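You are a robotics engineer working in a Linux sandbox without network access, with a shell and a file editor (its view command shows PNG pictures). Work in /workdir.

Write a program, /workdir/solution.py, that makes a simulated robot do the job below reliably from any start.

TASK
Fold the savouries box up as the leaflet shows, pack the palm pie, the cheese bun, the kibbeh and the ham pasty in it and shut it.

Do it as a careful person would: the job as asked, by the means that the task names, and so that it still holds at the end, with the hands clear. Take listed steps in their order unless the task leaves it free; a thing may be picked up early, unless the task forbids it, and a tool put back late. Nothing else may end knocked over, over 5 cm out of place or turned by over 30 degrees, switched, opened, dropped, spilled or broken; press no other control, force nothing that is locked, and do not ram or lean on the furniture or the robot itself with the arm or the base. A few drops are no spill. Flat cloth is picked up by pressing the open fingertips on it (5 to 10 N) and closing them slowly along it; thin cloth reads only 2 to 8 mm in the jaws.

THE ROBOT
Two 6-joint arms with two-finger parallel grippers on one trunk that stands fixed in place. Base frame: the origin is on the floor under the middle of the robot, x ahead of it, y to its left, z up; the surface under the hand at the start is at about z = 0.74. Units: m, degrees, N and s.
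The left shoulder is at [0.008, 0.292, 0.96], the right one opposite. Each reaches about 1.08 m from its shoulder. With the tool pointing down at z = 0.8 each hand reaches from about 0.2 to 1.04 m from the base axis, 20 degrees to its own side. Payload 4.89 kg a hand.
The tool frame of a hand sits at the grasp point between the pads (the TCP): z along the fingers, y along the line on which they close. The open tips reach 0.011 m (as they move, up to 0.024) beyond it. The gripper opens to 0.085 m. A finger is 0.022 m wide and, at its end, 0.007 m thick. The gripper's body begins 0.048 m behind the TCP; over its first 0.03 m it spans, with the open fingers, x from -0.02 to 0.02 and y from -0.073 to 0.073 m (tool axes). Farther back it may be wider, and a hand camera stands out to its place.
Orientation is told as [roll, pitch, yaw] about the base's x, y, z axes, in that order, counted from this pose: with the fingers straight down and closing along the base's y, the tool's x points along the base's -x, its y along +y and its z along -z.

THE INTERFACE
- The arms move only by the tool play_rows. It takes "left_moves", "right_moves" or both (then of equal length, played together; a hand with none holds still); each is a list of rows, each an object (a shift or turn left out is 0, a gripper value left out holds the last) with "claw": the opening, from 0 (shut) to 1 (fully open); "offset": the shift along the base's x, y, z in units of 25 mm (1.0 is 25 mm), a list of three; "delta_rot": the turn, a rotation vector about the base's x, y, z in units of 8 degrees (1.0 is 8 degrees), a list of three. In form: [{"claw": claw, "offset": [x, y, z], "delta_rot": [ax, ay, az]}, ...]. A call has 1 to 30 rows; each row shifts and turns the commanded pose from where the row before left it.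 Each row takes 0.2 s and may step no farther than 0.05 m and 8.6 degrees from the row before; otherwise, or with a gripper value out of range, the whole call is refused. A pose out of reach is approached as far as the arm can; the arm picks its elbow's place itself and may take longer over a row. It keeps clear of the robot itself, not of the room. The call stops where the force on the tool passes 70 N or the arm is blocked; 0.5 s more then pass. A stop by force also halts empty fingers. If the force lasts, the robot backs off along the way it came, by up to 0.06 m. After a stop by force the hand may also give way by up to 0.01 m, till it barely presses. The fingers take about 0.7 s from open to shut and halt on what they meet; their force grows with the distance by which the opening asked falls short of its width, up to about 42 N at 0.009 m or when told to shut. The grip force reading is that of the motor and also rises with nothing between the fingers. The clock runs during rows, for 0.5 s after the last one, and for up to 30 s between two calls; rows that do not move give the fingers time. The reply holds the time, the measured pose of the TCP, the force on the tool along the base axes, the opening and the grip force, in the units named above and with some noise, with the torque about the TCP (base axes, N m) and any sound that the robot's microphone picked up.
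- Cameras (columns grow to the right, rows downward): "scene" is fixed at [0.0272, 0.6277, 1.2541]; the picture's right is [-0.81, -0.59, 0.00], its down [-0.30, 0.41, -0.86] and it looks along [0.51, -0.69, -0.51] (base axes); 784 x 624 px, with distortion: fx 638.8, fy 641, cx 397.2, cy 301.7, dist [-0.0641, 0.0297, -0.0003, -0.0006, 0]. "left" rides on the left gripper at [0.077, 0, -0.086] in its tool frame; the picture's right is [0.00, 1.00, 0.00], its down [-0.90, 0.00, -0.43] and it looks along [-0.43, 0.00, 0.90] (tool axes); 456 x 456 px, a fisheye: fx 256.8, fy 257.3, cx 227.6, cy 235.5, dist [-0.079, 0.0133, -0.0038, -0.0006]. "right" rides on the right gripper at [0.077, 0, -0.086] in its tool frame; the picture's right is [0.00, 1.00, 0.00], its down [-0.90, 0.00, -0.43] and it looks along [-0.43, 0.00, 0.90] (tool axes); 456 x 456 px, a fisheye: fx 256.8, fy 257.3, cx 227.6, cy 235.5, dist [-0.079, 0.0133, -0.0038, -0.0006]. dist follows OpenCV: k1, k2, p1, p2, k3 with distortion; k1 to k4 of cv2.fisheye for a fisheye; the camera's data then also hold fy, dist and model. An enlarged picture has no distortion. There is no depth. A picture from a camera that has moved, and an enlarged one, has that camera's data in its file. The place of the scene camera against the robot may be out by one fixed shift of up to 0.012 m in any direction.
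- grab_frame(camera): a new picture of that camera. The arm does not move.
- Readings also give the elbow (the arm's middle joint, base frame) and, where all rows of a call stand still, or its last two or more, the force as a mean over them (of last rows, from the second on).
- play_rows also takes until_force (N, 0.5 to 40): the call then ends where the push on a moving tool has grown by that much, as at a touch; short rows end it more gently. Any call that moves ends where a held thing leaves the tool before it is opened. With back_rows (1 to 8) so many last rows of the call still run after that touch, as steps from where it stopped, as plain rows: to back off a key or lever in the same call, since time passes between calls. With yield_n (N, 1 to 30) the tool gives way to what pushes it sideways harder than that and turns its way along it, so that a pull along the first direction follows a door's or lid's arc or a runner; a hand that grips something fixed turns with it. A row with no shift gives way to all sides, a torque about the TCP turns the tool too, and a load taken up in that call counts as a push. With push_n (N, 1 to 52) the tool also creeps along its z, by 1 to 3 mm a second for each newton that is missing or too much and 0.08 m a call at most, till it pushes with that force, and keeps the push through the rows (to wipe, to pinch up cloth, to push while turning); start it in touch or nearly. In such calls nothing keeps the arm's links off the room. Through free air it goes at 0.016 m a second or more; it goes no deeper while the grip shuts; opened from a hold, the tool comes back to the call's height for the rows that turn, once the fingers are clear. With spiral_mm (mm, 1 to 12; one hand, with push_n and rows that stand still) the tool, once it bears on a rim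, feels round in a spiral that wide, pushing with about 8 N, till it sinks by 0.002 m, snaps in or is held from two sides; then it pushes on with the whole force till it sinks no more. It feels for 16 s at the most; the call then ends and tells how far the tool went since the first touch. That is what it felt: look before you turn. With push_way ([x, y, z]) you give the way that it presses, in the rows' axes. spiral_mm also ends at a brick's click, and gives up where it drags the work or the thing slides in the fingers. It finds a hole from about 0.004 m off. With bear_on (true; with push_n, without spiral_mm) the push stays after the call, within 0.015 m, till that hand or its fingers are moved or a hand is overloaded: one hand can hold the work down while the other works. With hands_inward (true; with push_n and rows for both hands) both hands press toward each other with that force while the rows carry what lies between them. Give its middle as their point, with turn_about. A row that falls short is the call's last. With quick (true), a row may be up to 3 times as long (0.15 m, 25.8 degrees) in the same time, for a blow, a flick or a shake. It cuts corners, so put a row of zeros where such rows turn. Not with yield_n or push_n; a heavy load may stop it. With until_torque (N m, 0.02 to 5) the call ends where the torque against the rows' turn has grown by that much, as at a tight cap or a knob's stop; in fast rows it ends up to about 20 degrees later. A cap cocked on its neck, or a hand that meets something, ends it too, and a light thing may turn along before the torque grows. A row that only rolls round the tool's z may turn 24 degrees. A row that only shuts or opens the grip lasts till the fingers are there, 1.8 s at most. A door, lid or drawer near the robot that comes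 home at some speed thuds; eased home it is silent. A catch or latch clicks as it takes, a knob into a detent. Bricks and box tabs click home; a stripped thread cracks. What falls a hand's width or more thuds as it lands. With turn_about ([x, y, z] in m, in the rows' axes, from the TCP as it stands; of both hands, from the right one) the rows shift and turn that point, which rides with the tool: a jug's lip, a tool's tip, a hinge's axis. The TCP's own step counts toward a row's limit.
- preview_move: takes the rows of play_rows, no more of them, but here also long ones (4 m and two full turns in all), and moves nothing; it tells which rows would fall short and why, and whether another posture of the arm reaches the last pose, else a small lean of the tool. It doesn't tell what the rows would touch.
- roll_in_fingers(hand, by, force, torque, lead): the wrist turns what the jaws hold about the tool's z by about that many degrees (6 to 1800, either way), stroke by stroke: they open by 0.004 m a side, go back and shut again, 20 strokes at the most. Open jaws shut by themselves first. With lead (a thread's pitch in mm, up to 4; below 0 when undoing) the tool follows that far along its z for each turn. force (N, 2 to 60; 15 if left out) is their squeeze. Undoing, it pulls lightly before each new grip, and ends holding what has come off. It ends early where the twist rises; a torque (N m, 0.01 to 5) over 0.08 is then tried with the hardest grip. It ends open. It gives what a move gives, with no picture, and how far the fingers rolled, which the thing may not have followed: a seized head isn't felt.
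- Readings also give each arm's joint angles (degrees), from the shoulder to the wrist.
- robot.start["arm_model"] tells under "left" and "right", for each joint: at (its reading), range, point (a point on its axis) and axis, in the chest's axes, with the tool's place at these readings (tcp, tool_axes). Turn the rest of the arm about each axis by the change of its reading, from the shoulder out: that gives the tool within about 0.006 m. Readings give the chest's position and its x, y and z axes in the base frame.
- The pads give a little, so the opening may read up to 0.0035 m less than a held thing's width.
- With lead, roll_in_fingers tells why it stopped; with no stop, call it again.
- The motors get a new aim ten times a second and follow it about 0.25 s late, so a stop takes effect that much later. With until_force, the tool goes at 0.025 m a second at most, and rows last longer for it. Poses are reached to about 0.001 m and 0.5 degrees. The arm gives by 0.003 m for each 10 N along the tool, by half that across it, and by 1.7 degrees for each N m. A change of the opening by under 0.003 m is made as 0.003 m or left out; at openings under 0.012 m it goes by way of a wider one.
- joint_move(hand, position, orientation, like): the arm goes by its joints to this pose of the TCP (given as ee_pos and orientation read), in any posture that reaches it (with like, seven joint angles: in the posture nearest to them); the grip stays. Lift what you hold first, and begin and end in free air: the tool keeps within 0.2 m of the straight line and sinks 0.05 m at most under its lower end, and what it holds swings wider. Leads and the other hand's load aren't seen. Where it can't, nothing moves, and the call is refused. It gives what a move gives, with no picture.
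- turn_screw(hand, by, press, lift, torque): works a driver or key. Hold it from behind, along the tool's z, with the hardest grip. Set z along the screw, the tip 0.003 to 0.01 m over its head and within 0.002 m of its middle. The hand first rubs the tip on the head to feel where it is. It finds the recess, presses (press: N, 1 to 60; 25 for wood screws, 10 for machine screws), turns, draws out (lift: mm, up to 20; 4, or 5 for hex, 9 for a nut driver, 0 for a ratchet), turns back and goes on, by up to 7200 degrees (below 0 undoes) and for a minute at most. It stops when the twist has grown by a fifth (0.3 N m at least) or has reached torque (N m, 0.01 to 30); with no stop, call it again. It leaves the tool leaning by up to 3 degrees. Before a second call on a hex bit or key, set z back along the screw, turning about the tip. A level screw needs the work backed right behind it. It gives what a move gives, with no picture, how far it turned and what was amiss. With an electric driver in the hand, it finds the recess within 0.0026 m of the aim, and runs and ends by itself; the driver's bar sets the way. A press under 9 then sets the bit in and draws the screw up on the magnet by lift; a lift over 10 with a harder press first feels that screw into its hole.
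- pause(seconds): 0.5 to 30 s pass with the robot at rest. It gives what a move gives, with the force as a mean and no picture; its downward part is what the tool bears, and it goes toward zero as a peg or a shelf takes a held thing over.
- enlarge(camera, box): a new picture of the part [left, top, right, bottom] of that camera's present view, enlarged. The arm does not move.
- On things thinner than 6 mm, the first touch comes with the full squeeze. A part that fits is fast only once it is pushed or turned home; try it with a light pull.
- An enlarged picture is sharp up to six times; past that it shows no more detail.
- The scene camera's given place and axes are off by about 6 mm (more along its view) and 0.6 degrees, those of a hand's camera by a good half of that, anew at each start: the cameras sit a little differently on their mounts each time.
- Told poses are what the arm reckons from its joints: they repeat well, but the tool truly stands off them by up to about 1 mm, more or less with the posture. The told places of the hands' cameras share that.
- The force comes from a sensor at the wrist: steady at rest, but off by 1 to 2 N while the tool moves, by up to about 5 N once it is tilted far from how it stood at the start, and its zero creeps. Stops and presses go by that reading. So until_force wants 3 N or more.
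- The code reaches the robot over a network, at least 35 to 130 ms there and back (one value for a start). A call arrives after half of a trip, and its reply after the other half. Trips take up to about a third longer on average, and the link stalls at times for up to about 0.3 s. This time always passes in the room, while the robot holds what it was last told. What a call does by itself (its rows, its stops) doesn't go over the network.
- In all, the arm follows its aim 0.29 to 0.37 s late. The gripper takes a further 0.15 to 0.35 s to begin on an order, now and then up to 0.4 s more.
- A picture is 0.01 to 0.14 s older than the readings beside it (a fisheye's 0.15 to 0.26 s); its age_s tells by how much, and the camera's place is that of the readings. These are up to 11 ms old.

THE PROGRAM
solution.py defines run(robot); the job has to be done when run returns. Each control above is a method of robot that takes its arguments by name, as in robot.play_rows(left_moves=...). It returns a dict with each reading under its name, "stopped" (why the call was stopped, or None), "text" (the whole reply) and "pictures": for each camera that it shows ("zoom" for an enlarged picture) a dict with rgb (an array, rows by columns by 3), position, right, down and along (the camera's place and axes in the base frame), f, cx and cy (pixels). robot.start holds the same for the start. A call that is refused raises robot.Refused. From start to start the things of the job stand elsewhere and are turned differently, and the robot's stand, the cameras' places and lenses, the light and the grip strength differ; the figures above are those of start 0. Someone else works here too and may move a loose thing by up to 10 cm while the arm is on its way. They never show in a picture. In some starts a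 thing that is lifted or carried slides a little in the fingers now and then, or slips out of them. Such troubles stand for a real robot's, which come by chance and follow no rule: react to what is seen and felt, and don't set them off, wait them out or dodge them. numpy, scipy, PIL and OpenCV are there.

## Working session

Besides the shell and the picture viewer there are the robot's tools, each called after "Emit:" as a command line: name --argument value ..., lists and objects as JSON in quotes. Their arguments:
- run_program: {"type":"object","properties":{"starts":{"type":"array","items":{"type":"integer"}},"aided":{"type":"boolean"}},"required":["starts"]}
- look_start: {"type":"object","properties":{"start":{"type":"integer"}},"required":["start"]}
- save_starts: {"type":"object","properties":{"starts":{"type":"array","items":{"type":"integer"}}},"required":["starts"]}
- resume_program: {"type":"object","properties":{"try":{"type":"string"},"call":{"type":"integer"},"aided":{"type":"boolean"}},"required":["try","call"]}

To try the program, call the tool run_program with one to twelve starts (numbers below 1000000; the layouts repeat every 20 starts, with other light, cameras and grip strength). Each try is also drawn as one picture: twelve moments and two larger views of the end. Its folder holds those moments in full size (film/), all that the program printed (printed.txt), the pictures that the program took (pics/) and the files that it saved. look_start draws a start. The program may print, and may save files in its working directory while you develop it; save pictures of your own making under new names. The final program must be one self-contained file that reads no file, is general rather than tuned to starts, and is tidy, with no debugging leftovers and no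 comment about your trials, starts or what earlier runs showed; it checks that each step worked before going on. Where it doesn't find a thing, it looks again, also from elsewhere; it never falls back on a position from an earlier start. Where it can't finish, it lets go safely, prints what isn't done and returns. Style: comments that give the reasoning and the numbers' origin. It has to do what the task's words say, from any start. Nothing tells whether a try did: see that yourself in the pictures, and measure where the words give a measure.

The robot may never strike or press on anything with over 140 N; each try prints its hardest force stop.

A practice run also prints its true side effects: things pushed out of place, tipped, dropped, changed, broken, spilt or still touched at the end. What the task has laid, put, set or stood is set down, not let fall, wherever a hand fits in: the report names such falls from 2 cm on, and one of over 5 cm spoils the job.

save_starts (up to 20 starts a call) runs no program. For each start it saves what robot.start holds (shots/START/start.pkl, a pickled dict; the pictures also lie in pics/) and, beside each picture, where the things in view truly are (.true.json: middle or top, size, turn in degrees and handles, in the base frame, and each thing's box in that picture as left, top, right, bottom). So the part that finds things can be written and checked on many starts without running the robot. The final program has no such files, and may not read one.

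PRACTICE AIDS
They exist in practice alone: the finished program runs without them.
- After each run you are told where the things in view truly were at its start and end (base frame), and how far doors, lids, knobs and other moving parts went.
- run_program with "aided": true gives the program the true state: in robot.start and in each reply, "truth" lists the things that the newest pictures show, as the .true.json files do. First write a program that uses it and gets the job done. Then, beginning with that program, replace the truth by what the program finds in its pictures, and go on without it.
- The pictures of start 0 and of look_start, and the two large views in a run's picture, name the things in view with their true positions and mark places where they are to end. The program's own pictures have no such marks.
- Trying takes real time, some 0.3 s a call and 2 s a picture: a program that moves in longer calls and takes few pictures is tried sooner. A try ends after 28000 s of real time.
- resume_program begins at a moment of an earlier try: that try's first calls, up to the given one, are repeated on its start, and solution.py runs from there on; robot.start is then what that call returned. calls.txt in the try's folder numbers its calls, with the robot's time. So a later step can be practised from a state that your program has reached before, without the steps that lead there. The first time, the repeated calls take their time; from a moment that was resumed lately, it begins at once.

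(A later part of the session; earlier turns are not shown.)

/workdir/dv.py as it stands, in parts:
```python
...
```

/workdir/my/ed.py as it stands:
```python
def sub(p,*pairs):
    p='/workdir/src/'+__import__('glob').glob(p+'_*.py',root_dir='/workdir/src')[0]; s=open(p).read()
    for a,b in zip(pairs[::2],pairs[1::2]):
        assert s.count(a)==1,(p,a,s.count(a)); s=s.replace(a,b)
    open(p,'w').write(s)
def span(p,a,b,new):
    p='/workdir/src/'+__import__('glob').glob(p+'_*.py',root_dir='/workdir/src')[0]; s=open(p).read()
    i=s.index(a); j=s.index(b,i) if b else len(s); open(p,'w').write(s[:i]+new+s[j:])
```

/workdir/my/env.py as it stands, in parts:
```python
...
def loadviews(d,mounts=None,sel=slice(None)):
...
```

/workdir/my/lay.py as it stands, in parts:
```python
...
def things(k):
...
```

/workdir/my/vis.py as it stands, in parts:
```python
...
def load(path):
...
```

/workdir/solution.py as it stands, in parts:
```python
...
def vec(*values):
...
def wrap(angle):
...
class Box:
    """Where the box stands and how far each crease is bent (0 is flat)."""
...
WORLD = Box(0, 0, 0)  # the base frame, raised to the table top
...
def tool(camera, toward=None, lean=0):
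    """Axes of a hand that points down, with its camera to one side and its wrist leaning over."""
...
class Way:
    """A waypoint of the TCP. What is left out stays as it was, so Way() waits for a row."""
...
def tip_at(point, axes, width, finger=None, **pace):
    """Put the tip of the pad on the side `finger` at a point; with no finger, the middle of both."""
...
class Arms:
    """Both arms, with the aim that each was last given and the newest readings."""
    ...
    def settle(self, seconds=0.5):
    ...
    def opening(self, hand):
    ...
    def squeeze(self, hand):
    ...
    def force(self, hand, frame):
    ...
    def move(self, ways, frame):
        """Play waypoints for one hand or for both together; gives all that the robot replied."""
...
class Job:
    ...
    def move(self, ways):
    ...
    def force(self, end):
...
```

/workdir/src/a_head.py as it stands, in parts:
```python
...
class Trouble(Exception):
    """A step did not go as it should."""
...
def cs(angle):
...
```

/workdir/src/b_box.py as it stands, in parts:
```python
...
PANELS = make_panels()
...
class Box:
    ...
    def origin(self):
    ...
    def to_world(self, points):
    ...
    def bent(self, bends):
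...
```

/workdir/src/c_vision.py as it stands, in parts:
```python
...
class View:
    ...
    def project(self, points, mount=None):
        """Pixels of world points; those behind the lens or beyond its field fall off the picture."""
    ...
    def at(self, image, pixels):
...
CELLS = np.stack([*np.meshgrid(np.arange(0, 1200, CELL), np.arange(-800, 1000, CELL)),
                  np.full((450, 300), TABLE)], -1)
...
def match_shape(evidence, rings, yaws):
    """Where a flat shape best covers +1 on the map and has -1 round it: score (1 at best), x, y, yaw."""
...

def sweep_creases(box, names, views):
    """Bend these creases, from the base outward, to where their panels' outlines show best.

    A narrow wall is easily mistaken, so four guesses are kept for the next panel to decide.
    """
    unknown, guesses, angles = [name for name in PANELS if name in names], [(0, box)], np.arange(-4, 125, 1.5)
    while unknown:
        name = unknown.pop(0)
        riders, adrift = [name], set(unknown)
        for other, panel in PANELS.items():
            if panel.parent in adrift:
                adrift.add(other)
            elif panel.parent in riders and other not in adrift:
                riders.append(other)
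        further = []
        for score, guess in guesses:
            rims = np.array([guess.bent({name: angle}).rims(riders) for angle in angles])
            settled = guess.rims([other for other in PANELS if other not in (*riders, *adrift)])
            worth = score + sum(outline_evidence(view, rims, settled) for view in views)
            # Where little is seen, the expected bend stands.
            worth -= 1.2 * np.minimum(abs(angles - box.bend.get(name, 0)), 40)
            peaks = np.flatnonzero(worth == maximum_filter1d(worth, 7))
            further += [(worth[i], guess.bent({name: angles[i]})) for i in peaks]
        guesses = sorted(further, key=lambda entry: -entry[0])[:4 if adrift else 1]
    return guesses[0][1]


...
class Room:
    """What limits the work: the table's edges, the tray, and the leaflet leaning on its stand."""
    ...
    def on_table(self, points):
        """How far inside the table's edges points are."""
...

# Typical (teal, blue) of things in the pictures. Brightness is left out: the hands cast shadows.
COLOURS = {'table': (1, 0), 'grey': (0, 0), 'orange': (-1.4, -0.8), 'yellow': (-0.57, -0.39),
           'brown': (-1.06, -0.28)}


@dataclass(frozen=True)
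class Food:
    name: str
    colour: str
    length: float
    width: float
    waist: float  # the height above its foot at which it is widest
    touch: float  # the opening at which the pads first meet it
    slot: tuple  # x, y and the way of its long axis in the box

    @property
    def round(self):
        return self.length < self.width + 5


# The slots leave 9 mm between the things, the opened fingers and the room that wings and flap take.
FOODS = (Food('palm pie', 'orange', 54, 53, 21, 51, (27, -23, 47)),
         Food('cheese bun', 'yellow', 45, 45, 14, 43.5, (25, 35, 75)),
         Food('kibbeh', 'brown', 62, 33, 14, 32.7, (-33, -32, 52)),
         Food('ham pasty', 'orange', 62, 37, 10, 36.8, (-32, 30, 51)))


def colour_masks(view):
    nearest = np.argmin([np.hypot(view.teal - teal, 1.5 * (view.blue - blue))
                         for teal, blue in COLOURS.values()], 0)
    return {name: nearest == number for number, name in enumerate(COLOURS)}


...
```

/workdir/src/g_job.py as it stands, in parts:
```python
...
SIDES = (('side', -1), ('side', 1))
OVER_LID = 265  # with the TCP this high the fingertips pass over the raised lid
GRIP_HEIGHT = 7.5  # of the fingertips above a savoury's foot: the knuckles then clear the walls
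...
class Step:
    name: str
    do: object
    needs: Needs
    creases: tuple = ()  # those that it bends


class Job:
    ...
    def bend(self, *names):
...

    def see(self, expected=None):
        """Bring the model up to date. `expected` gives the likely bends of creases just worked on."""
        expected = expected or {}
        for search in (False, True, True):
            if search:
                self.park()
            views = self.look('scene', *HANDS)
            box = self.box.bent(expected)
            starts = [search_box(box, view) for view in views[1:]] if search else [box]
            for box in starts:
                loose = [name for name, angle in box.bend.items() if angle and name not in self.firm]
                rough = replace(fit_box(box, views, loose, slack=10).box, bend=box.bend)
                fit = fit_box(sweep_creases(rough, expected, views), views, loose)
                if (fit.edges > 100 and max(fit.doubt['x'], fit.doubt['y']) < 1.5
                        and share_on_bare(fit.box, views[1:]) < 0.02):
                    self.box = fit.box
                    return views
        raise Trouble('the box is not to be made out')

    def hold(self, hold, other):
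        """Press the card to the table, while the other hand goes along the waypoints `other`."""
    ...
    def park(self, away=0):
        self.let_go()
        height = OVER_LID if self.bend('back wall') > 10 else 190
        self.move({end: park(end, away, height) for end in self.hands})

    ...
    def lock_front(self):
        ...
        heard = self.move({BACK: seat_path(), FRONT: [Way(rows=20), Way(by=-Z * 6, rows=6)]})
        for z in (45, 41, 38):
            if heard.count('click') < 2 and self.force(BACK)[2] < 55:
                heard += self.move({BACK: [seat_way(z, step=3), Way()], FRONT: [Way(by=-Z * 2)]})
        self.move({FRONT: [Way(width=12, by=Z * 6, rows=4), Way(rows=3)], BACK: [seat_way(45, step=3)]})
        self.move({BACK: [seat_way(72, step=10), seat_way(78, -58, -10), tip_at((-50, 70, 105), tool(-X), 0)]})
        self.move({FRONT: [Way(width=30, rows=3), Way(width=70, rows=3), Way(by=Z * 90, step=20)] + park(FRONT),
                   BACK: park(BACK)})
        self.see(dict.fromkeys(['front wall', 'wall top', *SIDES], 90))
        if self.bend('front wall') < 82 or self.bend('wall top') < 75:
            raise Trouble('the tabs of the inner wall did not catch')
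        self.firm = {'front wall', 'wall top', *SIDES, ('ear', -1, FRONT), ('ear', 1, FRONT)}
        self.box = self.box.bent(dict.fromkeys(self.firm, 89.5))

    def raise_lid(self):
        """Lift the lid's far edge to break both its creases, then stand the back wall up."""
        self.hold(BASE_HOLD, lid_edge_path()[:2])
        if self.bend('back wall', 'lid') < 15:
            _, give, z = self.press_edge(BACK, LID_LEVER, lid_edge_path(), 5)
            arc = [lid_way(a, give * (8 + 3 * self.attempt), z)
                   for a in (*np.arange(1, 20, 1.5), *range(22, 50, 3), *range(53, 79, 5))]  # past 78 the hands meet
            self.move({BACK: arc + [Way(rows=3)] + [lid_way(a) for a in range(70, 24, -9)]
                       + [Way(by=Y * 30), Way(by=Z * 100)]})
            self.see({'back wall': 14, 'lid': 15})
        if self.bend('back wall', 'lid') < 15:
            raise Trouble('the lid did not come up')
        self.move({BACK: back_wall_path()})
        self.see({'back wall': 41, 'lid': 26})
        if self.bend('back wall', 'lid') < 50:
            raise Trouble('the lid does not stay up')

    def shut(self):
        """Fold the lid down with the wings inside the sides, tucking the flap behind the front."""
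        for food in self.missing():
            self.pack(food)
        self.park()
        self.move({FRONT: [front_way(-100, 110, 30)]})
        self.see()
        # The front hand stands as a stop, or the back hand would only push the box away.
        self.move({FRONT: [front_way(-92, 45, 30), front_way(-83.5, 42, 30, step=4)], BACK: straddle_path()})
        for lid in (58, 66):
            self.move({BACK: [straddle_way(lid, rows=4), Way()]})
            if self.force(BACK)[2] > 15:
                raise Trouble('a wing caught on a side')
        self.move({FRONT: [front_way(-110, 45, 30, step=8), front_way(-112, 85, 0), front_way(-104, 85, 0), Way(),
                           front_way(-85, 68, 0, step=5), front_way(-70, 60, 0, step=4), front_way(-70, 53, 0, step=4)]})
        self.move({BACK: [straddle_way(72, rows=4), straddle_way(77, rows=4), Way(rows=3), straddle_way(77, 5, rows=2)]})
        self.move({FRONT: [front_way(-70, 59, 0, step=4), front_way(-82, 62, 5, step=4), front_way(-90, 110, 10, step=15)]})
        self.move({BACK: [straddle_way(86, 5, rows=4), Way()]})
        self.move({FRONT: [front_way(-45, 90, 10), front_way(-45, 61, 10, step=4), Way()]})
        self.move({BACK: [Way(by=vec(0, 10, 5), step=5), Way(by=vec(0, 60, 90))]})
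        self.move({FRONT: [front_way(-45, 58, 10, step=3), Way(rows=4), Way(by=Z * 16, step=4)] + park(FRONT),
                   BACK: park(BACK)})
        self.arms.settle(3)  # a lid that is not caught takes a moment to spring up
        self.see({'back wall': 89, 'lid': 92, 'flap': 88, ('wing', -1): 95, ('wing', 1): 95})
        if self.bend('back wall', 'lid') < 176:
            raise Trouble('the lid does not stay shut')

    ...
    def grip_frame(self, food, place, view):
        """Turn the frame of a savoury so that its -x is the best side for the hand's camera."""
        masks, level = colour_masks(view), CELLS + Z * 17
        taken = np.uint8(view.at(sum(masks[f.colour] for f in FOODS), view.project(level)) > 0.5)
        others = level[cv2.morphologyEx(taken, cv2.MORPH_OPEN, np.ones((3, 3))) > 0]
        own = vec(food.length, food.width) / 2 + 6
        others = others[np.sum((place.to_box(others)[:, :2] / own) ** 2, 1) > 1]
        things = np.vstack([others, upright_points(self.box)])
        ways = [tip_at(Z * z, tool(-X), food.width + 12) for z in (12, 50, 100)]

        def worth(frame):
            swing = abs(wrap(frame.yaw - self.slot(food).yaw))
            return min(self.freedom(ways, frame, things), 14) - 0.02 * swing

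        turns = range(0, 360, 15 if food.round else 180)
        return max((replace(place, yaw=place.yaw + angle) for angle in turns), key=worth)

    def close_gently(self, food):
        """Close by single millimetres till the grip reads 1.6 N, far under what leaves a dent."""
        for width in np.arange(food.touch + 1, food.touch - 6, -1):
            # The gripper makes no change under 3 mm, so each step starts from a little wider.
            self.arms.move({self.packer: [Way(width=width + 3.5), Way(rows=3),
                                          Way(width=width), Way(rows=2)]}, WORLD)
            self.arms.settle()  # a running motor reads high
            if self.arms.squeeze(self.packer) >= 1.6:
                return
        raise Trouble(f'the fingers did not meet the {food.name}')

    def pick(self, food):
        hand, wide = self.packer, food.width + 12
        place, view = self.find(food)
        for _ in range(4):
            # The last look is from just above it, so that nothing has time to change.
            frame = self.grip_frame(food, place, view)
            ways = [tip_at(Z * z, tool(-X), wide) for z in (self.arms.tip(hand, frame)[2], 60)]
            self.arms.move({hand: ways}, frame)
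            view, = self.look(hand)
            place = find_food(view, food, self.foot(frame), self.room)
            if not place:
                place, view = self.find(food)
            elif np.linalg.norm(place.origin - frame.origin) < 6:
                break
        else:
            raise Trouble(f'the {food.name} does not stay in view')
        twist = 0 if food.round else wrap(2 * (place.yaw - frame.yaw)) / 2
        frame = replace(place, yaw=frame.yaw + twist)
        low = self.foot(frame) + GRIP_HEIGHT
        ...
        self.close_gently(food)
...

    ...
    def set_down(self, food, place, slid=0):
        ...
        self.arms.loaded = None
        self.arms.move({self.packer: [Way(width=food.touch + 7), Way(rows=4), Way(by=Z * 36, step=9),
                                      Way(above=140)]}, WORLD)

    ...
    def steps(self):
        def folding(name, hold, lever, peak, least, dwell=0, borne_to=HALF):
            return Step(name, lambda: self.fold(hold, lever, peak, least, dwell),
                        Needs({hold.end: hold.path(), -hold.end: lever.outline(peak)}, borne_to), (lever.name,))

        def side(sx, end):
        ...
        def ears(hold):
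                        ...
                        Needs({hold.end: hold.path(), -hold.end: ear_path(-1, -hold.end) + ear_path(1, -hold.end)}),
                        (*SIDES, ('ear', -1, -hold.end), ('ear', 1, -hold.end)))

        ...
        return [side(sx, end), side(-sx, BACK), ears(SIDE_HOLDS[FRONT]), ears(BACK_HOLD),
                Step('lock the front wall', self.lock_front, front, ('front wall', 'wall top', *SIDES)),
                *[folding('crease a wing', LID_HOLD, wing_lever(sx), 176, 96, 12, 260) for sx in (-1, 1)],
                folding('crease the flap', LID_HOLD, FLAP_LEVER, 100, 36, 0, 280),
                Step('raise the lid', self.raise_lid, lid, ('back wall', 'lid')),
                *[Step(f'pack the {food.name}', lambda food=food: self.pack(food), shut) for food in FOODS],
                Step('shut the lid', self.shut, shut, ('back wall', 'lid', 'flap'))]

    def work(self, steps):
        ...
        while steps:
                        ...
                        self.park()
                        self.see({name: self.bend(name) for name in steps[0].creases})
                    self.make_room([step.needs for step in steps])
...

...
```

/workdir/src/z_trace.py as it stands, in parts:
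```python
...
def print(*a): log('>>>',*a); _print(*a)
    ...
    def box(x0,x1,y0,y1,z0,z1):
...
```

View /workdir/my/sheet.png

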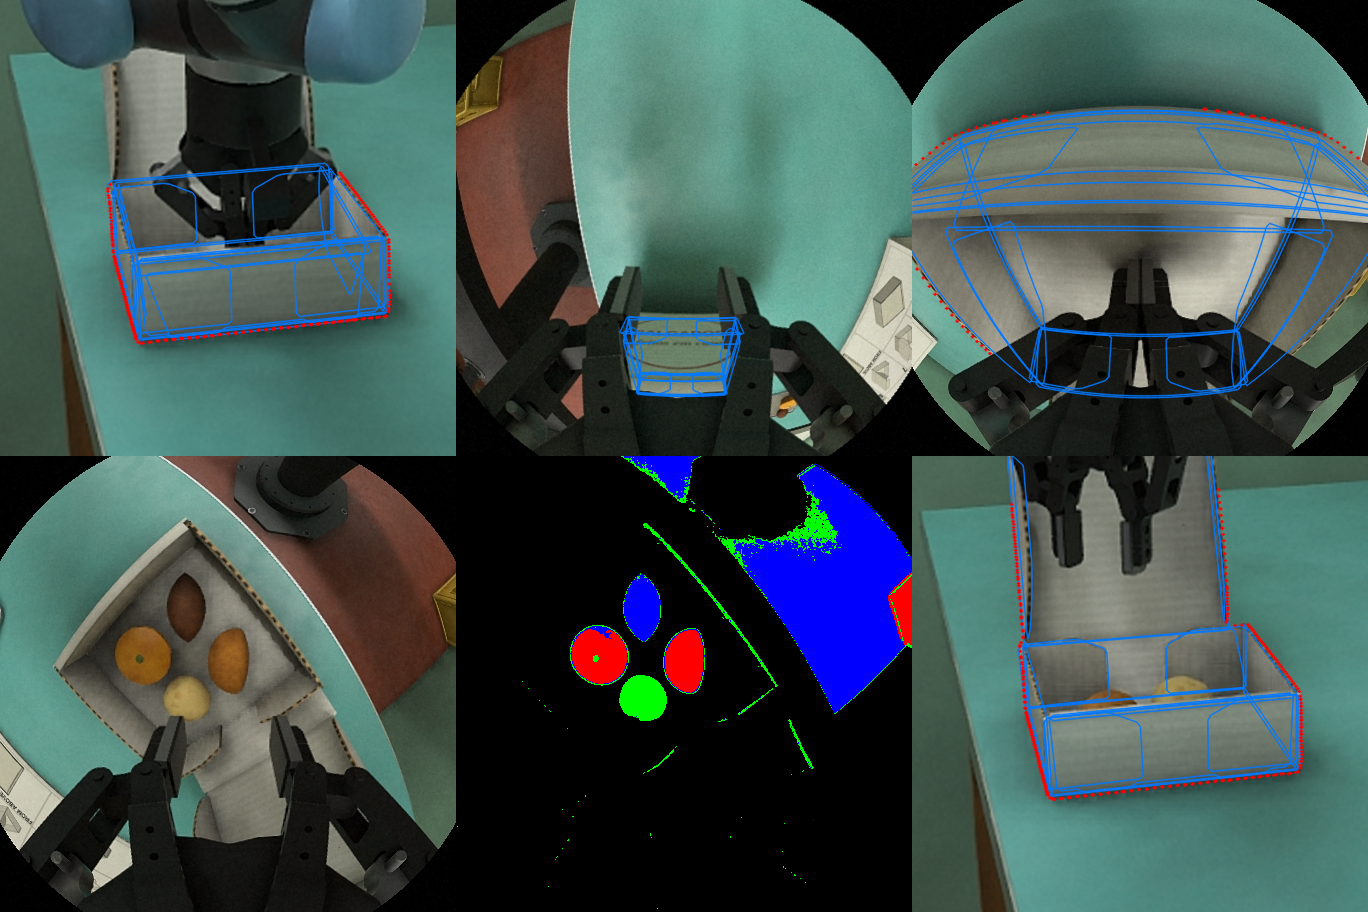

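```bash
cd /workdir && cat src/a_* src/b_* src/d_* > solution.py && cat >> solution.py <<'E'
def run(robot):
    L=open('log.txt','w'); A=Arms(robot); h='right'
    def log(*a): L.write(' '.join(map(str,a))+'\n'); L.flush()
    T={}
    def note(r):
        for t in r.get('truth') or []: T[t['name']]=t
    note(robot.start)
    A.move({h:[Way(vec(560,-200,250),tool(-X),85)]},WORLD); A.settle(); note(robot.grab_frame(camera='right'))
    rd=lambda: f"{A.opening(h):.1f}/{A.squeeze(h):.1f}/{A.force(h,WORLD)[2]:.0f}"
    for name,w,g in (('palm pie',53,49.5),('cheese bun',45,41),('kibbeh',33,31.3),('ham pasty',37,35.5)):
        t=T[name]; f=Box(t['centre'][0]*1000,t['centre'][1]*1000,wrap(2*t['yaw'])/2)
        A.move({h:[Way(above=100),tip_at(Z*70,tool(-X),w+12),tip_at(Z*45,tool(-X),w+12),tip_at(Z*11.5,tool(-X),w+12,step=9)]},f)
        log(name)
        for mode in ('direct','zig'):
            o=[]
            for i in range(7):
                A.move({h:[Way(width=g+(12 if mode=='direct' else 3.5)),Way(rows=3)]},WORLD)
                t0=A.readings['clock']; txt=A.move({h:[Way(width=g)]},WORLD); o.append(f"[{A.readings['clock']-t0:.1f}s{'!' if 'left the' in txt else ''} "+rd())
                A.settle(); o.append(rd()+']')
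            log(' ',mode,*o)
        o=[]
        for i in range(10): A.move({h:[Way()]},WORLD); o.append(rd())
        log('  hold',*o)
        A.move({h:[Way(width=w+12),Way(rows=3),Way(above=100)]},WORLD)
E
```

```text
(no output)
```

Emit:
run_program --starts '[13,16]' --aided true

```text
start 13: the program ran to its end; ended at 313 s after 222 calls; force stops 0; side effects: none; picture: runs/049_start13/film.png
truly, at the start (base frame, m): savouries box middle [0.572, 0.192, 0.741], turned -9.0 degrees; palm pie middle [0.542, -0.215, 0.758], turned -3.0 degrees; savouries box inside top [0.572, 0.193, 0.743], turned -9.0 degrees; cheese bun middle [0.625, -0.219, 0.758], turned -3.0 degrees; kibbeh middle [0.546, -0.131, 0.758], turned 77.0 degrees; ham pasty middle [0.629, -0.135, 0.755], turned 97.0 degrees; savouries box front wall middle [0.555, 0.085, 0.741], turned to -0.0 degrees (shut 90.0, open 0.0); savouries box wall top middle [0.55, 0.055, 0.741], turned to -0.0 degrees (shut 90.0, open 0.0); savouries box left side middle [0.465, 0.209, 0.741], turned to -0.0 degrees (shut 90.0, open 0.0); savouries box left front ear middle [0.448, 0.102, 0.741], turned to -0.0 degrees (shut 90.0, open 0.0); savouries box inner wall middle [0.546, 0.026, 0.741], turned to -0.0 degrees (shut 90.0, open 0.0); savouries box right side middle [0.679, 0.174, 0.741], turned to -0.0 degrees (shut 90.0, open 0.0); savouries box right front ear middle [0.662, 0.068, 0.741], turned to -0.0 degrees (shut 90.0, open 0.0); savouries box back wall middle [0.589, 0.298, 0.741], turned to -0.0 degrees (shut 90.0, open 0.0); savouries box left back ear middle [0.482, 0.315, 0.741], turned to 0.0 degrees (shut 90.0, open 0.0); small baking tray middle [0.586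, -0.175, 0.744], turned -3.0 degrees
truly, at the end (base frame, m): savouries box middle [0.572, 0.192, 0.741], turned -9.0 degrees; palm pie middle [0.542, -0.215, 0.758], turned -3.0 degrees; savouries box inside top [0.572, 0.193, 0.743], turned -9.0 degrees; cheese bun middle [0.626, -0.219, 0.758], turned -2.0 degrees; kibbeh middle [0.546, -0.131, 0.758], turned 78.0 degrees; ham pasty middle [0.628, -0.135, 0.755], turned 96.0 degrees; small baking tray middle [0.586, -0.175, 0.744], turned -3.0 degrees; savouries box inner wall middle [0.546, 0.026, 0.741], turned to -0.0 degrees (shut 90.0, open 0.0); savouries box wall top middle [0.55, 0.055, 0.741], turned to -0.0 degrees (shut 90.0, open 0.0); savouries box right front ear middle [0.662, 0.068, 0.741], turned to -0.0 degrees (shut 90.0, open 0.0); savouries box front wall middle [0.555, 0.085, 0.741], turned to -0.0 degrees (shut 90.0, open 0.0); savouries box left side middle [0.465, 0.209, 0.741], turned to -0.0 degrees (shut 90.0, open 0.0); savouries box left front ear middle [0.448, 0.102, 0.741], turned to -0.0 degrees (shut 90.0, open 0.0); savouries box right side middle [0.679, 0.174, 0.741], turned to -0.0 degrees (shut 90.0, open 0.0); savouries box back wall middle [0.589, 0.298, 0.741], turned to -0.0 degrees (shut 90.0, open 0.0); savouries box left back ear middle [0.482, 0.315, 0.741], turned to 0.0 degrees (shut 90.0, open 0.0)
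truly, parts that move: savouries box front wall turns from 90 (shut) to 0 (open) degrees: -0 at the start, -0 to -0 on the way, -0 at the end; savouries box wall top turns from 90 (shut) to 0 (open) degrees: -0 at the start, -0 to -0 on the way, -0 at the end; savouries box left side turns from 90 (shut) to 0 (open) degrees: -0 at the start, -0 to -0 on the way, -0 at the end; savouries box left front ear turns from 90 (shut) to 0 (open) degrees: -0 at the start, -0 to -0 on the way, -0 at the end; savouries box inner wall turns from 90 (shut) to 0 (open) degrees: -0 at the start, -0 to -0 on the way, -0 at the end; savouries box right side turns from 90 (shut) to 0 (open) degrees: -0 at the start, -0 to -0 on the way, -0 at the end; savouries box right front ear turns from 90 (shut) to 0 (open) degrees: -0 at the start, -0 to -0 on the way, -0 at the end; savouries box back wall turns from 90 (shut) to 0 (open) degrees: -0 at the start, -0 to -0 on the way, -0 at the end

start 16: the program ran to its end; ended at 314 s after 224 calls; force stops 0; side effects: none; picture: runs/049_start16/film.png
truly, at the start (base frame, m): savouries box middle [0.541, 0.089, 0.741], turned -10.0 degrees; palm pie middle [0.636, -0.379, 0.758], turned 88.0 degrees; savouries box inside top [0.541, 0.09, 0.743], turned -10.0 degrees; cheese bun middle [0.64, -0.296, 0.758], turned 88.0 degrees; kibbeh middle [0.552, -0.376, 0.758], turned 168.0 degrees; ham pasty middle [0.556, -0.293, 0.755], turned -172.0 degrees; savouries box right side middle [0.647, 0.071, 0.741], turned to -0.0 degrees (shut 90.0, open 0.0); savouries box back wall middle [0.559, 0.195, 0.741], turned to -0.0 degrees (shut 90.0, open 0.0); savouries box front wall middle [0.523, -0.018, 0.741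], turned to -0.0 degrees (shut 90.0, open 0.0); savouries box left side middle [0.434, 0.107, 0.741], turned to -0.0 degrees (shut 90.0, open 0.0); savouries box right back ear middle [0.665, 0.177, 0.741], turned to 0.0 degrees (shut 90.0, open 0.0); savouries box wall top middle [0.518, -0.048, 0.741], turned to -0.0 degrees (shut 90.0, open 0.0); savouries box right front ear middle [0.629, -0.035, 0.741], turned to -0.0 degrees (shut 90.0, open 0.0); savouries box left back ear middle [0.452, 0.213, 0.741], turned to 0.0 degrees (shut 90.0, open 0.0); savouries box left front ear middle [0.416, 0.001, 0.741], turned to -0.0 degrees (shut 90.0, open 0.0); savouries box inner wall middle [0.513, -0.077, 0.741], turned to -0.0 degrees (shut 90.0, open 0.0)
truly, at the end (base frame, m): savouries box middle [0.541, 0.089, 0.741], turned -10.0 degrees; palm pie middle [0.636, -0.379, 0.758], turned 88.0 degrees; savouries box inside top [0.541, 0.09, 0.743], turned -10.0 degrees; cheese bun middle [0.641, -0.296, 0.758], turned 88.0 degrees; kibbeh middle [0.552, -0.376, 0.758], turned 168.0 degrees; ham pasty middle [0.556, -0.294, 0.755], turned -174.0 degrees; small baking tray middle [0.596, -0.336, 0.744], turned 88.0 degrees; savouries box inner wall middle [0.513, -0.077, 0.741], turned to -0.0 degrees (shut 90.0, open 0.0); savouries box wall top middle [0.518, -0.048, 0.741], turned to -0.0 degrees (shut 90.0, open 0.0); savouries box right front ear middle [0.629, -0.035, 0.741], turned to -0.0 degrees (shut 90.0, open 0.0); savouries box right side middle [0.647, 0.071, 0.741], turned to -0.0 degrees (shut 90.0, open 0.0); savouries box back wall middle [0.559, 0.195, 0.741], turned to -0.0 degrees (shut 90.0, open 0.0); savouries box front wall middle [0.523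, -0.018, 0.741], turned to -0.0 degrees (shut 90.0, open 0.0); savouries box left side middle [0.434, 0.107, 0.741], turned to -0.0 degrees (shut 90.0, open 0.0); savouries box right back ear middle [0.665, 0.177, 0.741], turned to 0.0 degrees (shut 90.0, open 0.0); savouries box left back ear middle [0.452, 0.213, 0.741], turned to 0.0 degrees (shut 90.0, open 0.0)
truly, parts that move: savouries box right side turns from 90 (shut) to 0 (open) degrees: -0 at the start, -0 to -0 on the way, -0 at the end; savouries box back wall turns from 90 (shut) to 0 (open) degrees: -0 at the start, -0 to -0 on the way, -0 at the end; savouries box front wall turns from 90 (shut) to 0 (open) degrees: -0 at the start, -0 to -0 on the way, -0 at the end; savouries box left side turns from 90 (shut) to 0 (open) degrees: -0 at the start, -0 to -0 on the way, -0 at the end; savouries box right back ear turns from 90 (shut) to 0 (open) degrees: 0 at the start, 0 to 0 on the way, 0 at the end; savouries box wall top turns from 90 (shut) to 0 (open) degrees: -0 at the start, -0 to -0 on the way, -0 at the end; savouries box right front ear turns from 90 (shut) to 0 (open) degrees: -0 at the start, -0 to -0 on the way, -0 at the end; savouries box left back ear turns from 90 (shut) to 0 (open) degrees: 0 at the start, 0 to 0 on the way, 0 at the end
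```

```bash
cd /workdir && cat runs/049*/log.txt
```

```text
palm pie
  direct [1.4s 49.6/1.6/2 49.6/1.0/2] [1.6s 50.0/1.0/2 50.0/0.8/2] [1.3s 46.6/1.9/2 47.4/2.4/2] [1.3s 47.4/3.1/4 47.4/2.6/4] [1.4s 48.5/1.6/1 48.5/1.8/1] [1.4s 49.6/1.0/1 49.6/1.2/1] [1.4s 50.0/1.0/0 50.0/1.2/0]
  zig [1.6s 48.1/1.6/1 48.1/1.5/1] [1.6s 48.1/2.4/1 48.1/2.1/1] [1.6s 48.1/1.9/2 48.5/1.8/2] [1.6s 49.6/0.9/1 49.6/1.3/1] [1.6s 49.6/0.9/2 49.6/1.0/1] [1.7s 50.3/0.2/-0 50.0/0.7/1] [1.6s 48.5/2.0/1 48.5/2.0/1]
  hold 48.5/1.7/2 48.5/1.7/1 48.5/1.8/1 48.5/1.8/2 48.5/1.7/2 48.5/1.4/1 48.5/2.1/1 48.5/1.4/2 48.5/1.7/1 48.5/2.3/2
cheese bun
  direct [1.4s 41.4/1.2/2 41.4/1.1/1] [1.4s 40.0/1.6/1 40.3/2.0/1] [1.4s 41.1/1.3/2 41.4/1.1/2] [1.5s 41.4/1.1/2 41.4/1.6/2] [1.3s 40.0/2.0/2 40.0/1.8/2] [1.4s 41.1/2.0/2 41.4/1.2/2] [1.4s 41.4/0.7/2 41.4/1.1/2]
  zig [1.1s 41.1/1.8/1 41.1/1.5/1] [1.3s 41.4/1.2/2 41.4/1.6/2] [1.4s 41.1/1.6/2 41.4/1.5/2] [1.4s 41.4/1.4/2 41.4/0.7/2] [1.4s 41.1/0.9/1 41.1/0.7/1] [1.6s 41.4/1.3/2 41.4/1.5/2] [1.3s 41.1/1.0/0 41.1/1.0/0]
  hold 41.1/1.6/0 41.1/0.9/0 41.1/1.4/0 41.1/1.2/0 41.1/1.6/0 41.1/1.5/0 41.1/1.3/0 41.1/1.3/0 41.1/1.4/0 41.1/0.9/0
kibbeh
  direct [1.6s 31.4/5.4/1 31.4/5.6/1] [1.6s 31.4/5.2/1 31.4/6.1/1] [1.3s 31.4/5.4/1 31.4/5.5/1] [1.5s 31.4/5.2/1 31.4/5.7/1] [1.6s 31.4/5.2/1 31.4/6.2/1] [1.6s 31.4/5.4/1 31.4/5.1/1] [1.5s 31.4/5.7/1 31.4/5.2/1]
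  zig [1.6s 31.4/6.1/1 31.4/5.6/1] [1.6s 31.4/5.9/1 31.4/5.9/1] [2.7s! 32.6/1.9/1 32.6/1.6/1] [1.6s 31.8/2.8/1 31.8/2.4/1] [2.8s! 32.6/2.5/1 32.6/1.6/1] [1.6s 31.8/2.2/1 31.8/2.2/1] [1.6s 40.7/0.0/0 31.8/2.4/1]
  hold 31.8/2.4/1 31.8/1.9/1 31.8/2.9/1 31.8/2.3/1 31.8/2.2/1 31.8/2.1/1 31.8/2.2/1 31.8/2.6/1 31.8/2.3/1 31.8/2.3/0
ham pasty
  direct [1.4s 35.9/0.7/0 35.9/0.4/0] [1.4s 35.9/1.5/0 35.9/0.4/1] [1.3s 35.9/0.1/0 35.9/0.0/0] [1.3s 35.9/0.1/0 35.9/0.2/0] [1.4s 35.9/0.0/0 35.9/0.1/0] [1.4s 35.9/0.1/0 35.9/0.1/0] [1.3s 35.9/0.0/0 35.9/0.0/0]
  zig [1.6s 35.9/0.1/0 35.9/0.0/0] [1.6s 35.9/0.0/0 35.9/0.1/0] [1.6s 35.9/0.0/0 35.9/0.0/0] [1.6s 35.9/0.1/0 35.9/0.1/0] [1.6s 35.5/2.1/0 35.5/1.7/0] [1.6s 35.5/0.6/0 35.5/0.6/1] [1.6s 35.5/0.3/0 35.5/0.3/1]
  hold 35.5/0.4/1 35.5/0.3/0 35.5/0.6/0 35.5/0.4/0 35.5/1.1/1 35.5/0.3/1 35.5/0.2/0 35.5/0.1/1 35.5/0.9/1 35.5/0.6/0
palm pie
  direct [1.4s 49.6/0.8/1 49.6/1.2/1] [1.3s 49.6/0.7/1 50.0/0.1/1] [1.2s 46.8/2.9/1 46.8/2.3/2] [1.4s 50.0/0.8/1 50.0/0.5/1] [1.3s 48.0/1.3/2 48.0/1.8/2] [1.3s 48.0/1.7/2 48.0/1.8/0] [1.2s 46.8/3.2/2 47.2/2.6/2]
  zig [1.6s 48.0/1.6/1 48.0/1.8/1] [2.7s! 49.6/0.9/-1 49.6/0.7/-0] [1.6s 49.6/0.8/1 49.6/1.2/1] [3.6s! 49.6/0.1/0 49.6/0.4/-0] [1.6s 50.4/0.0/-0 50.0/0.9/-0] [1.6s 48.0/1.6/1 48.4/1.5/1] [1.6s 49.6/1.5/2 49.6/1.3/1]
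  hold 49.6/1.2/1 49.6/1.2/1 49.6/1.1/1 49.6/1.0/1 49.6/1.2/1 49.6/1.6/1 49.6/0.7/1 49.6/1.3/1 49.6/1.1/1 49.6/1.0/1
cheese bun
  direct [3.3s! 41.6/2.2/1 41.6/1.8/1] [1.3s 42.0/1.4/2 42.0/1.7/2] [3.0s! 41.2/0.9/0 41.2/1.4/0] [1.3s 41.6/0.7/1 41.6/1.2/1] [1.3s 38.8/3.1/1 39.2/2.9/2] [1.3s 40.0/1.9/2 40.0/1.9/1] [1.4s 41.2/1.2/1 41.2/1.5/1]
  zig [1.6s 41.6/0.6/1 41.6/1.4/1] [1.6s 38.8/2.9/1 38.8/2.9/2] [1.6s 39.2/3.3/3 39.2/3.8/3] [1.6s 40.5/1.4/1 40.5/2.0/1] [1.6s 41.6/1.1/1 41.6/0.9/1] [1.7s 40.0/2.0/1 40.0/2.1/1] [1.6s 41.2/1.0/1 41.2/1.2/1]
  hold 41.2/1.9/1 41.2/1.0/1 41.2/1.2/1 41.2/1.4/1 41.2/1.5/1 41.2/1.5/1 41.2/0.4/1 41.2/1.8/1 41.2/1.9/1 41.2/1.9/1
kibbeh
  direct [1.4s 32.3/2.4/0 32.3/2.9/0] [1.3s 31.6/5.9/1 31.6/6.8/0] [1.5s 31.6/5.7/0 31.6/6.6/0] [1.7s 31.6/6.0/3 31.6/6.4/3] [1.5s 32.1/3.0/0 32.1/2.7/0] [1.3s 31.6/6.3/0 31.6/7.4/1] [1.4s 31.6/5.6/0 31.6/6.8/1]
  zig [1.7s 31.6/6.1/0 31.6/6.1/0] [1.6s 31.6/5.7/0 31.6/6.1/0] [1.6s 31.6/6.6/0 31.6/5.8/0] [1.6s 31.6/6.0/0 31.6/6.0/1] [1.6s 32.1/2.8/0 32.1/2.8/0] [2.5s! 32.3/2.5/-0 32.3/2.1/-0] [1.6s 31.6/5.1/0 31.6/6.5/0]
  hold 31.6/5.6/0 31.6/5.8/0 31.6/6.5/0 31.6/6.0/0 31.6/6.3/0 31.6/6.3/0 31.6/6.3/1 31.6/6.3/0 31.6/6.4/1 31.6/5.9/0
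ham pasty
  direct [1.4s 36.0/0.6/0 36.0/0.0/0] [1.6s 36.0/0.3/0 36.0/0.1/0] [1.3s 36.0/0.1/0 36.0/0.0/0] [1.3s 36.0/0.0/0 36.0/0.0/-0] [1.3s 36.0/0.1/0 36.0/0.0/0] [1.2s 36.0/0.1/0 36.0/0.2/0] [1.5s 36.0/0.0/0 36.0/0.0/0]
  zig [1.6s 36.0/0.0/0 36.0/0.1/0] [1.6s 36.0/0.0/0 36.0/0.1/0] [1.6s 36.0/0.0/0 36.0/0.1/0] [1.8s 36.0/0.1/0 36.0/0.0/0] [1.6s 36.0/0.0/0 36.0/0.1/0] [1.6s 36.0/0.1/-0 36.0/0.1/-0] [1.6s 36.0/0.0/0 36.0/0.1/0]
  hold 36.0/0.1/0 36.0/0.0/0 36.0/0.1/0 36.0/0.1/-0 36.0/0.0/0 36.0/0.0/0 36.0/0.0/0 36.0/0.1/0 36.0/0.1/-0 36.0/0.0/0
```

```bash
cd /workdir && cat > my/e1.py <<'E'
exec(open('/workdir/my/ed.py').read())
span('c','# Typical (teal, blue)','@dataclass(frozen=True)','''# Typical (teal, blue) of things in the pictures. Brightness is left out: the hands cast shadows.
# The second orange is the gloss on the pie.
COLOURS = (('table', 1, 0), ('grey', 0, 0), ('orange', -1.4, -0.8), ('orange', -1.05, -0.55),
           ('yellow', -0.57, -0.39), ('brown', -1.06, -0.28))


''')
span('c','def colour_masks',None,'''def colour_mask(view, *colours):
    nearest = np.argmin([np.hypot(view.teal - teal, 1.5 * (view.blue - blue))
                         for _, teal, blue in COLOURS], 0)
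    return np.array([name in colours for name, _, _ in COLOURS])[nearest]


def find_food(view, food, foot, room):
    """Where a thing whose foot is at this height lies, with x along its length; None if unseen."""
    mask, level = colour_mask(view, food.colour), Z * (foot + food.waist)
    evidence = (2 * view.at(mask, view.project(CELLS + level)) - 1) * (room.on_table(CELLS) > 0)
    half = vec(food.length, food.width) / 2
    outline = np.stack(cs(np.arange(0, 360, 15)), 1) * half
    grid = np.stack([*np.mgrid[-42:43, -42:43], np.zeros((85, 85))], -1)
    within = np.sum((grid[..., :2] / (half + 7)) ** 2, -1) < 1
    for _ in range(2):
        score, *pose = match_shape(evidence, [outline], [0] if food.round else range(0, 180, 15))
        if score < 0.55:
            break
        place = Box(*pose)
        for _ in range(3):
            points = place.to_world(grid) + level
            points = points[within & (view.at(mask, view.project(points)) > 0.5)][:, :2]
            spreads, axes = np.linalg.eigh(np.cov(points.T))
            place = Box(*points.mean(0), np.degrees(np.arctan2(axes[1, 1], axes[0, 1])))
        # An ellipse is four standard deviations across. Its width tells the pasty from the pie.
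        if abs(4 * np.sqrt(spreads[0]) - food.width) < 8:
            return place
        evidence[np.linalg.norm(CELLS - place.origin, axis=-1) < 30] = -1
    return None


''')
sub('c',"21, 51, (27","21, 50.5, (27","14, 43.5, (25","14, 42.5, (25","14, 32.7, (","14, 33.3, (","10, 36.8, (","10, 37, (",
'# the opening at which the pads first meet it','# the opening at which the pads begin to press it',
'''def sweep_creases(box, names, views):
    """Bend these creases, from the base outward, to where their panels' outlines show best.

    A narrow wall is easily mistaken, so four guesses are kept for the next panel to decide.
    """
    unknown, guesses, angles = [name for name in PANELS if name in names], [(0, box)], np.arange(-4, 125, 1.5)
    while unknown:
        name = unknown.pop(0)
''','''def sweep_creases(box, aims, views):
    """Bend creases, from the base outward, to where their panels' outlines show best.

    None stays much past the bend that was aimed at. A narrow wall is easily mistaken, so four
    guesses are kept for the next panel to decide.
    """
    unknown, guesses = [name for name in PANELS if name in aims], [(0, box)]
    while unknown:
        name = unknown.pop(0)
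        angles = np.arange(-4, aims[name] + 35, 1.5)
''')
sub('g','''        masks, level = colour_masks(view), CELLS + Z * 17
        taken = np.uint8(view.at(sum(masks[f.colour] for f in FOODS), view.project(level)) > 0.5)
''','''        mask, level = colour_mask(view, *[other.colour for other in FOODS]), CELLS + Z * 17
        taken = np.uint8(view.at(mask, view.project(level)) > 0.5)
''',
'''    creases: tuple = ()  # those that it bends''','''    bends: dict = field(default_factory=dict)  # how it leaves the creases that it works on''',
'''    def see(self, expected=None):
        """Bring the model up to date. `expected` gives the likely bends of creases just worked on."""
        expected = expected or {}
''','''    def see(self, aims=None, likely=True):
        """Bring the model up to date, after trying to leave some creases bent as in `aims`."""
        aims = aims or {}
''','box = self.box.bent(expected)','box = self.box.bent(aims) if likely else self.box','sweep_creases(rough, expected, views)','sweep_creases(rough, aims, views)',
"self.see({name: self.bend(name) for name in steps[0].creases})","self.see(steps[0].bends, likely=False)",
"borne_to), (lever.name,))","borne_to),\n                        {lever.name: least + 5})",
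"(*SIDES, ('ear', -1, -hold.end), ('ear', 1, -hold.end)))","dict.fromkeys([*SIDES, ('ear', -1, -hold.end), ('ear', 1, -hold.end)], 90))",
"front, ('front wall', 'wall top', *SIDES)),","front, LOCKED),",
"self.see(dict.fromkeys(['front wall', 'wall top', *SIDES], 90))","self.see(LOCKED)",
"lid, ('back wall', 'lid')),","lid, RAISED),","shut, ('back wall', 'lid', 'flap'))]","shut, SHUT)]",
"self.see({'back wall': 89, 'lid': 92, 'flap': 88, ('wing', -1): 95, ('wing', 1): 95})","self.see(SHUT)",
"""        self.see({'back wall': 41, 'lid': 26})
""","""        self.park()
        self.see(RAISED)
""",
'''OVER_LID = 265''','''LOCKED = dict.fromkeys(['front wall', 'wall top', *SIDES], 90)
RAISED = {'back wall': 41, 'lid': 26}
SHUT = {'back wall': 89, 'lid': 92, 'flap': 88}
OVER_LID = 265''',
'width=food.touch + 7','width=food.width + 5',
"height = OVER_LID if self.bend('back wall') > 10 else 190","height = OVER_LID if self.bend('flap') > 20 else 190  # the lid is raised after that"
)
span('g','    def close_gently','    def pick','''    def close_gently(self, food):
        """Close in small steps till the grip holds, with much less than the 7 N that dent."""
        width = food.touch
        for _ in range(12):
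            # The gripper makes no change under 3 mm, so each step starts from a little wider.
            self.arms.move({self.packer: [Way(width=width + 3.5), Way(rows=2),
                                          Way(width=width), Way()]}, WORLD)
            self.arms.settle()  # a running motor reads high
            squeeze = self.arms.squeeze(self.packer)
            if 1.3 <= squeeze <= 5:
                return
            width += 0.6 if squeeze > 5 else -0.6  # the firmest takes 4.7 N a millimetre
        raise Trouble(f'the fingers did not meet the {food.name}')

''')
E
python3 my/e1.py; cat > my/t10.py <<'E'
exec(open('/workdir/my/env.py').read())
RO=pickle.load(open('my/rooms.pkl','rb')); np.set_printoptions(precision=2)
D=[(k,f'/workdir/shots/{k}') for k in range(20)]+[(int(d.split('start')[1])%20,d) for d in sorted(glob.glob('/workdir/runs/043*')+glob.glob('/workdir/runs/046*'))]
for k,d in D:
    T=things(k); r=Room(); r.edges=RO[k][1]; out=[]; C={f.name:[] for f in FOODS}
    for v in loadviews(d,sel=slice(0,9)):
        if v.camera=='scene': continue
        for f in FOODS:
            if f.name not in T: continue
            c=np.array(T[f.name]['centre'])*1000; px=v.project(c)
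            if np.linalg.norm(px-228)>190 or px[1]>265 or np.linalg.norm(c-v.place)>430: continue
            p=find_food(v,f,4,r); e=p and np.linalg.norm(p.origin[:2]-c[:2])
            out.append('-'+f.name if not p else f'{e:.0f}'); x,y=np.int32(px); C[f.name].append([np.median(a[y-4:y+5,x-4:x+5]) for a in(v.teal,v.blue)])
    if out: print(d[9:],*out,*[np.mean(c,0) for c in C.values() if c])
E
python3 my/t10.py
```

```text
shots/2 4 8 10 9 [-1.48 -0.97] [-0.58 -0.4 ] [-1.08 -0.3 ]
shots/3 6 5 6 5 [-1.43 -0.85] [-0.53 -0.36] [-1.15 -0.3 ] [-1.44 -0.75]
shots/4 3 3 3 3 [-1.41 -0.9 ] [-0.57 -0.38] [-0.98 -0.24] [-1.41 -0.74]
shots/5 2 2 [-1.03 -0.69] [-1.01 -0.25]
shots/7 6 6 7 [-1.38 -0.96] [-1.06 -0.32] [-1.41 -0.79]
shots/8 3 4 4 4 [-1.21 -0.81] [-0.6  -0.39] [-1.07 -0.26] [-1.47 -0.76]
shots/9 6 5 5 7 [-1.33 -0.82] [-0.24 -0.31] [-1.08 -0.27] [-1.38 -0.75]
shots/10 3 6 [-0.55 -0.37] [-1.44 -0.74]
shots/11 6 [-1.01 -0.25]
shots/12 4 4 [-1.17 -0.7 ] [-0.59 -0.38]
shots/13 13 1 1 2 2 [-1.05 -0.7 ] [-0.22 -0.29] [-1.02 -0.26] [-1.4  -0.78]
shots/14 6 [-1.17 -0.72]
shots/15 6 [-1.44 -0.75]
shots/16 6 [-1.08 -0.27]
shots/17 5 5 4 4 [-1.28 -0.79] [-0.51 -0.37] [-1.03 -0.26] [-1.4  -0.75]
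shots/19 5 [-0.47 -0.36]
runs/043_start11 6 5 6 [-1.52 -1.04] [-0.66 -0.41] [-1.01 -0.25]
runs/043_start13 13 1 1 2 2 2 4 2 [-1.05 -0.7 ] [-0.22 -0.29] [-0.99 -0.26] [-1.37 -0.78]
runs/043_start19 5 [-0.47 -0.36]
runs/043_start4 3 3 3 3 3 [-1.41 -0.9 ] [-0.57 -0.38] [-0.98 -0.24] [-1.41 -0.75]
runs/043_start7 6 6 7 4 4 6 [-1.4 -1. ] [-0.42 -0.38] [-1.06 -0.32] [-1.41 -0.79]
runs/046_start0 3 5 4 4 4 5 3 4 4 [-1.03 -0.68] [-0.41 -0.37] [-0.98 -0.26] [-1.39 -0.76]
runs/046_start13 13 1 1 2 2 2 4 2 [-1.05 -0.7 ] [-0.22 -0.29] [-0.99 -0.26] [-1.37 -0.78]
runs/046_start7 6 6 7 4 5 6 [-1.39 -0.99] [-0.47 -0.39] [-1.06 -0.32] [-1.41 -0.79]
```

```bash
cd /workdir && ./dv.py tries=2 from=046:18:237
```

```text
(no output)
```

Emit:
resume_program --try "046_start18" --call 237 --aided true

```text
start 18: the program ran to its end; ended at 772 s after 201 calls; force stops 0; side effects: none; picture: runs/050_start18/film.png
truly, at the start (base frame, m): savouries box middle [0.595, 0.204, 0.741], turned 62.0 degrees; palm pie middle [0.806, -0.083, 0.758], turned -175.0 degrees; savouries box inside top [0.593, 0.205, 0.743], turned 62.0 degrees; cheese bun middle [0.723, -0.09, 0.758], turned -175.0 degrees; kibbeh middle [0.813, -0.166, 0.758], turned -95.0 degrees; ham pasty middle [0.73, -0.174, 0.755], turned -75.0 degrees; savouries box back wall middle [0.5, 0.255, 0.741], turned to -0.0 degrees (shut 90.0, open 0.0); savouries box right side middle [0.646, 0.299, 0.741], turned to -0.0 degrees (shut 90.0, open 0.0); savouries box right back ear middle [0.552, 0.35, 0.741], turned to 0.0 degrees (shut 90.0, open 0.0); savouries box left side middle [0.543, 0.109, 0.741], turned to -0.0 degrees (shut 90.0, open 0.0); savouries box front wall middle [0.69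, 0.152, 0.741], turned to -0.0 degrees (shut 90.0, open 0.0); savouries box left back ear middle [0.449, 0.16, 0.741], turned to 0.0 degrees (shut 90.0, open 0.0); savouries box right front ear middle [0.741, 0.248, 0.741], turned to -0.0 degrees (shut 90.0, open 0.0); savouries box wall top middle [0.716, 0.138, 0.741], turned to 0.0 degrees (shut 90.0, open 0.0); savouries box lid middle [0.409, 0.304, 0.741], turned to -0.0 degrees (shut 90.0, open 0.0); savouries box left front ear middle [0.638, 0.058, 0.741], turned to -0.0 degrees (shut 90.0, open 0.0)
truly, at the end (base frame, m): savouries box wall top middle [0.53, 0.098, 0.795], turned to 88.7 degrees (shut 90.0, open 0.0); savouries box front wall middle [0.53, 0.094, 0.768], turned to 89.5 degrees (shut 90.0, open 0.0); savouries box lid flap middle [0.531, 0.106, 0.771], turned to 87.0 degrees (shut 90.0, open 0.0); savouries box inner wall middle [0.531, 0.101, 0.768], turned to 90.5 degrees (shut 90.0, open 0.0); savouries box lid middle [0.533, 0.183, 0.794], turned to 92.8 degrees (shut 90.0, open 0.0); savouries box left lid wing middle [0.458, 0.182, 0.773], turned to 95.4 degrees (shut 90.0, open 0.0); savouries box left side middle [0.451, 0.179, 0.768], turned to 89.3 degrees (shut 90.0, open 0.0); savouries box right side middle [0.615, 0.173, 0.768], turned to 89.3 degrees (shut 90.0, open 0.0); savouries box back wall middle [0.536, 0.259, 0.768], turned to 87.7 degrees (shut 90.0, open 0.0); small baking tray middle [0.768, -0.128, 0.744], turned -175.0 degrees
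truly, parts that move: savouries box back wall turns from 90 (shut) to 0 (open) degrees: -0 at the start, -0.1 to 90.5 on the way, 87.7 at the end; savouries box right side turns from 90 (shut) to 0 (open) degrees: -0 at the start, -0 to 89.3 on the way, 89.3 at the end; savouries box right back ear turns from 90 (shut) to 0 (open) degrees: 0 at the start, 0 to 90.1 on the way, 89.5 at the end; savouries box left side turns from 90 (shut) to 0 (open) degrees: -0 at the start, -0 to 89.3 on the way, 89.3 at the end; savouries box front wall turns from 90 (shut) to 0 (open) degrees: -0 at the start, -0 to 90 on the way, 89.5 at the end; savouries box left back ear turns from 90 (shut) to 0 (open) degrees: 0 at the start, 0 to 90 on the way, 89.5 at the end; savouries box right front ear turns from 90 (shut) to 0 (open) degrees: -0 at the start, -0 to 89.6 on the way, 89.6 at the end; savouries box wall top turns from 90 (shut) to 0 (open) degrees: 0 at the start, 0 to 88.8 on the way, 88.7 at the end
shut the lid: the lid does not stay shut
The box is folded, packed and shut.
```

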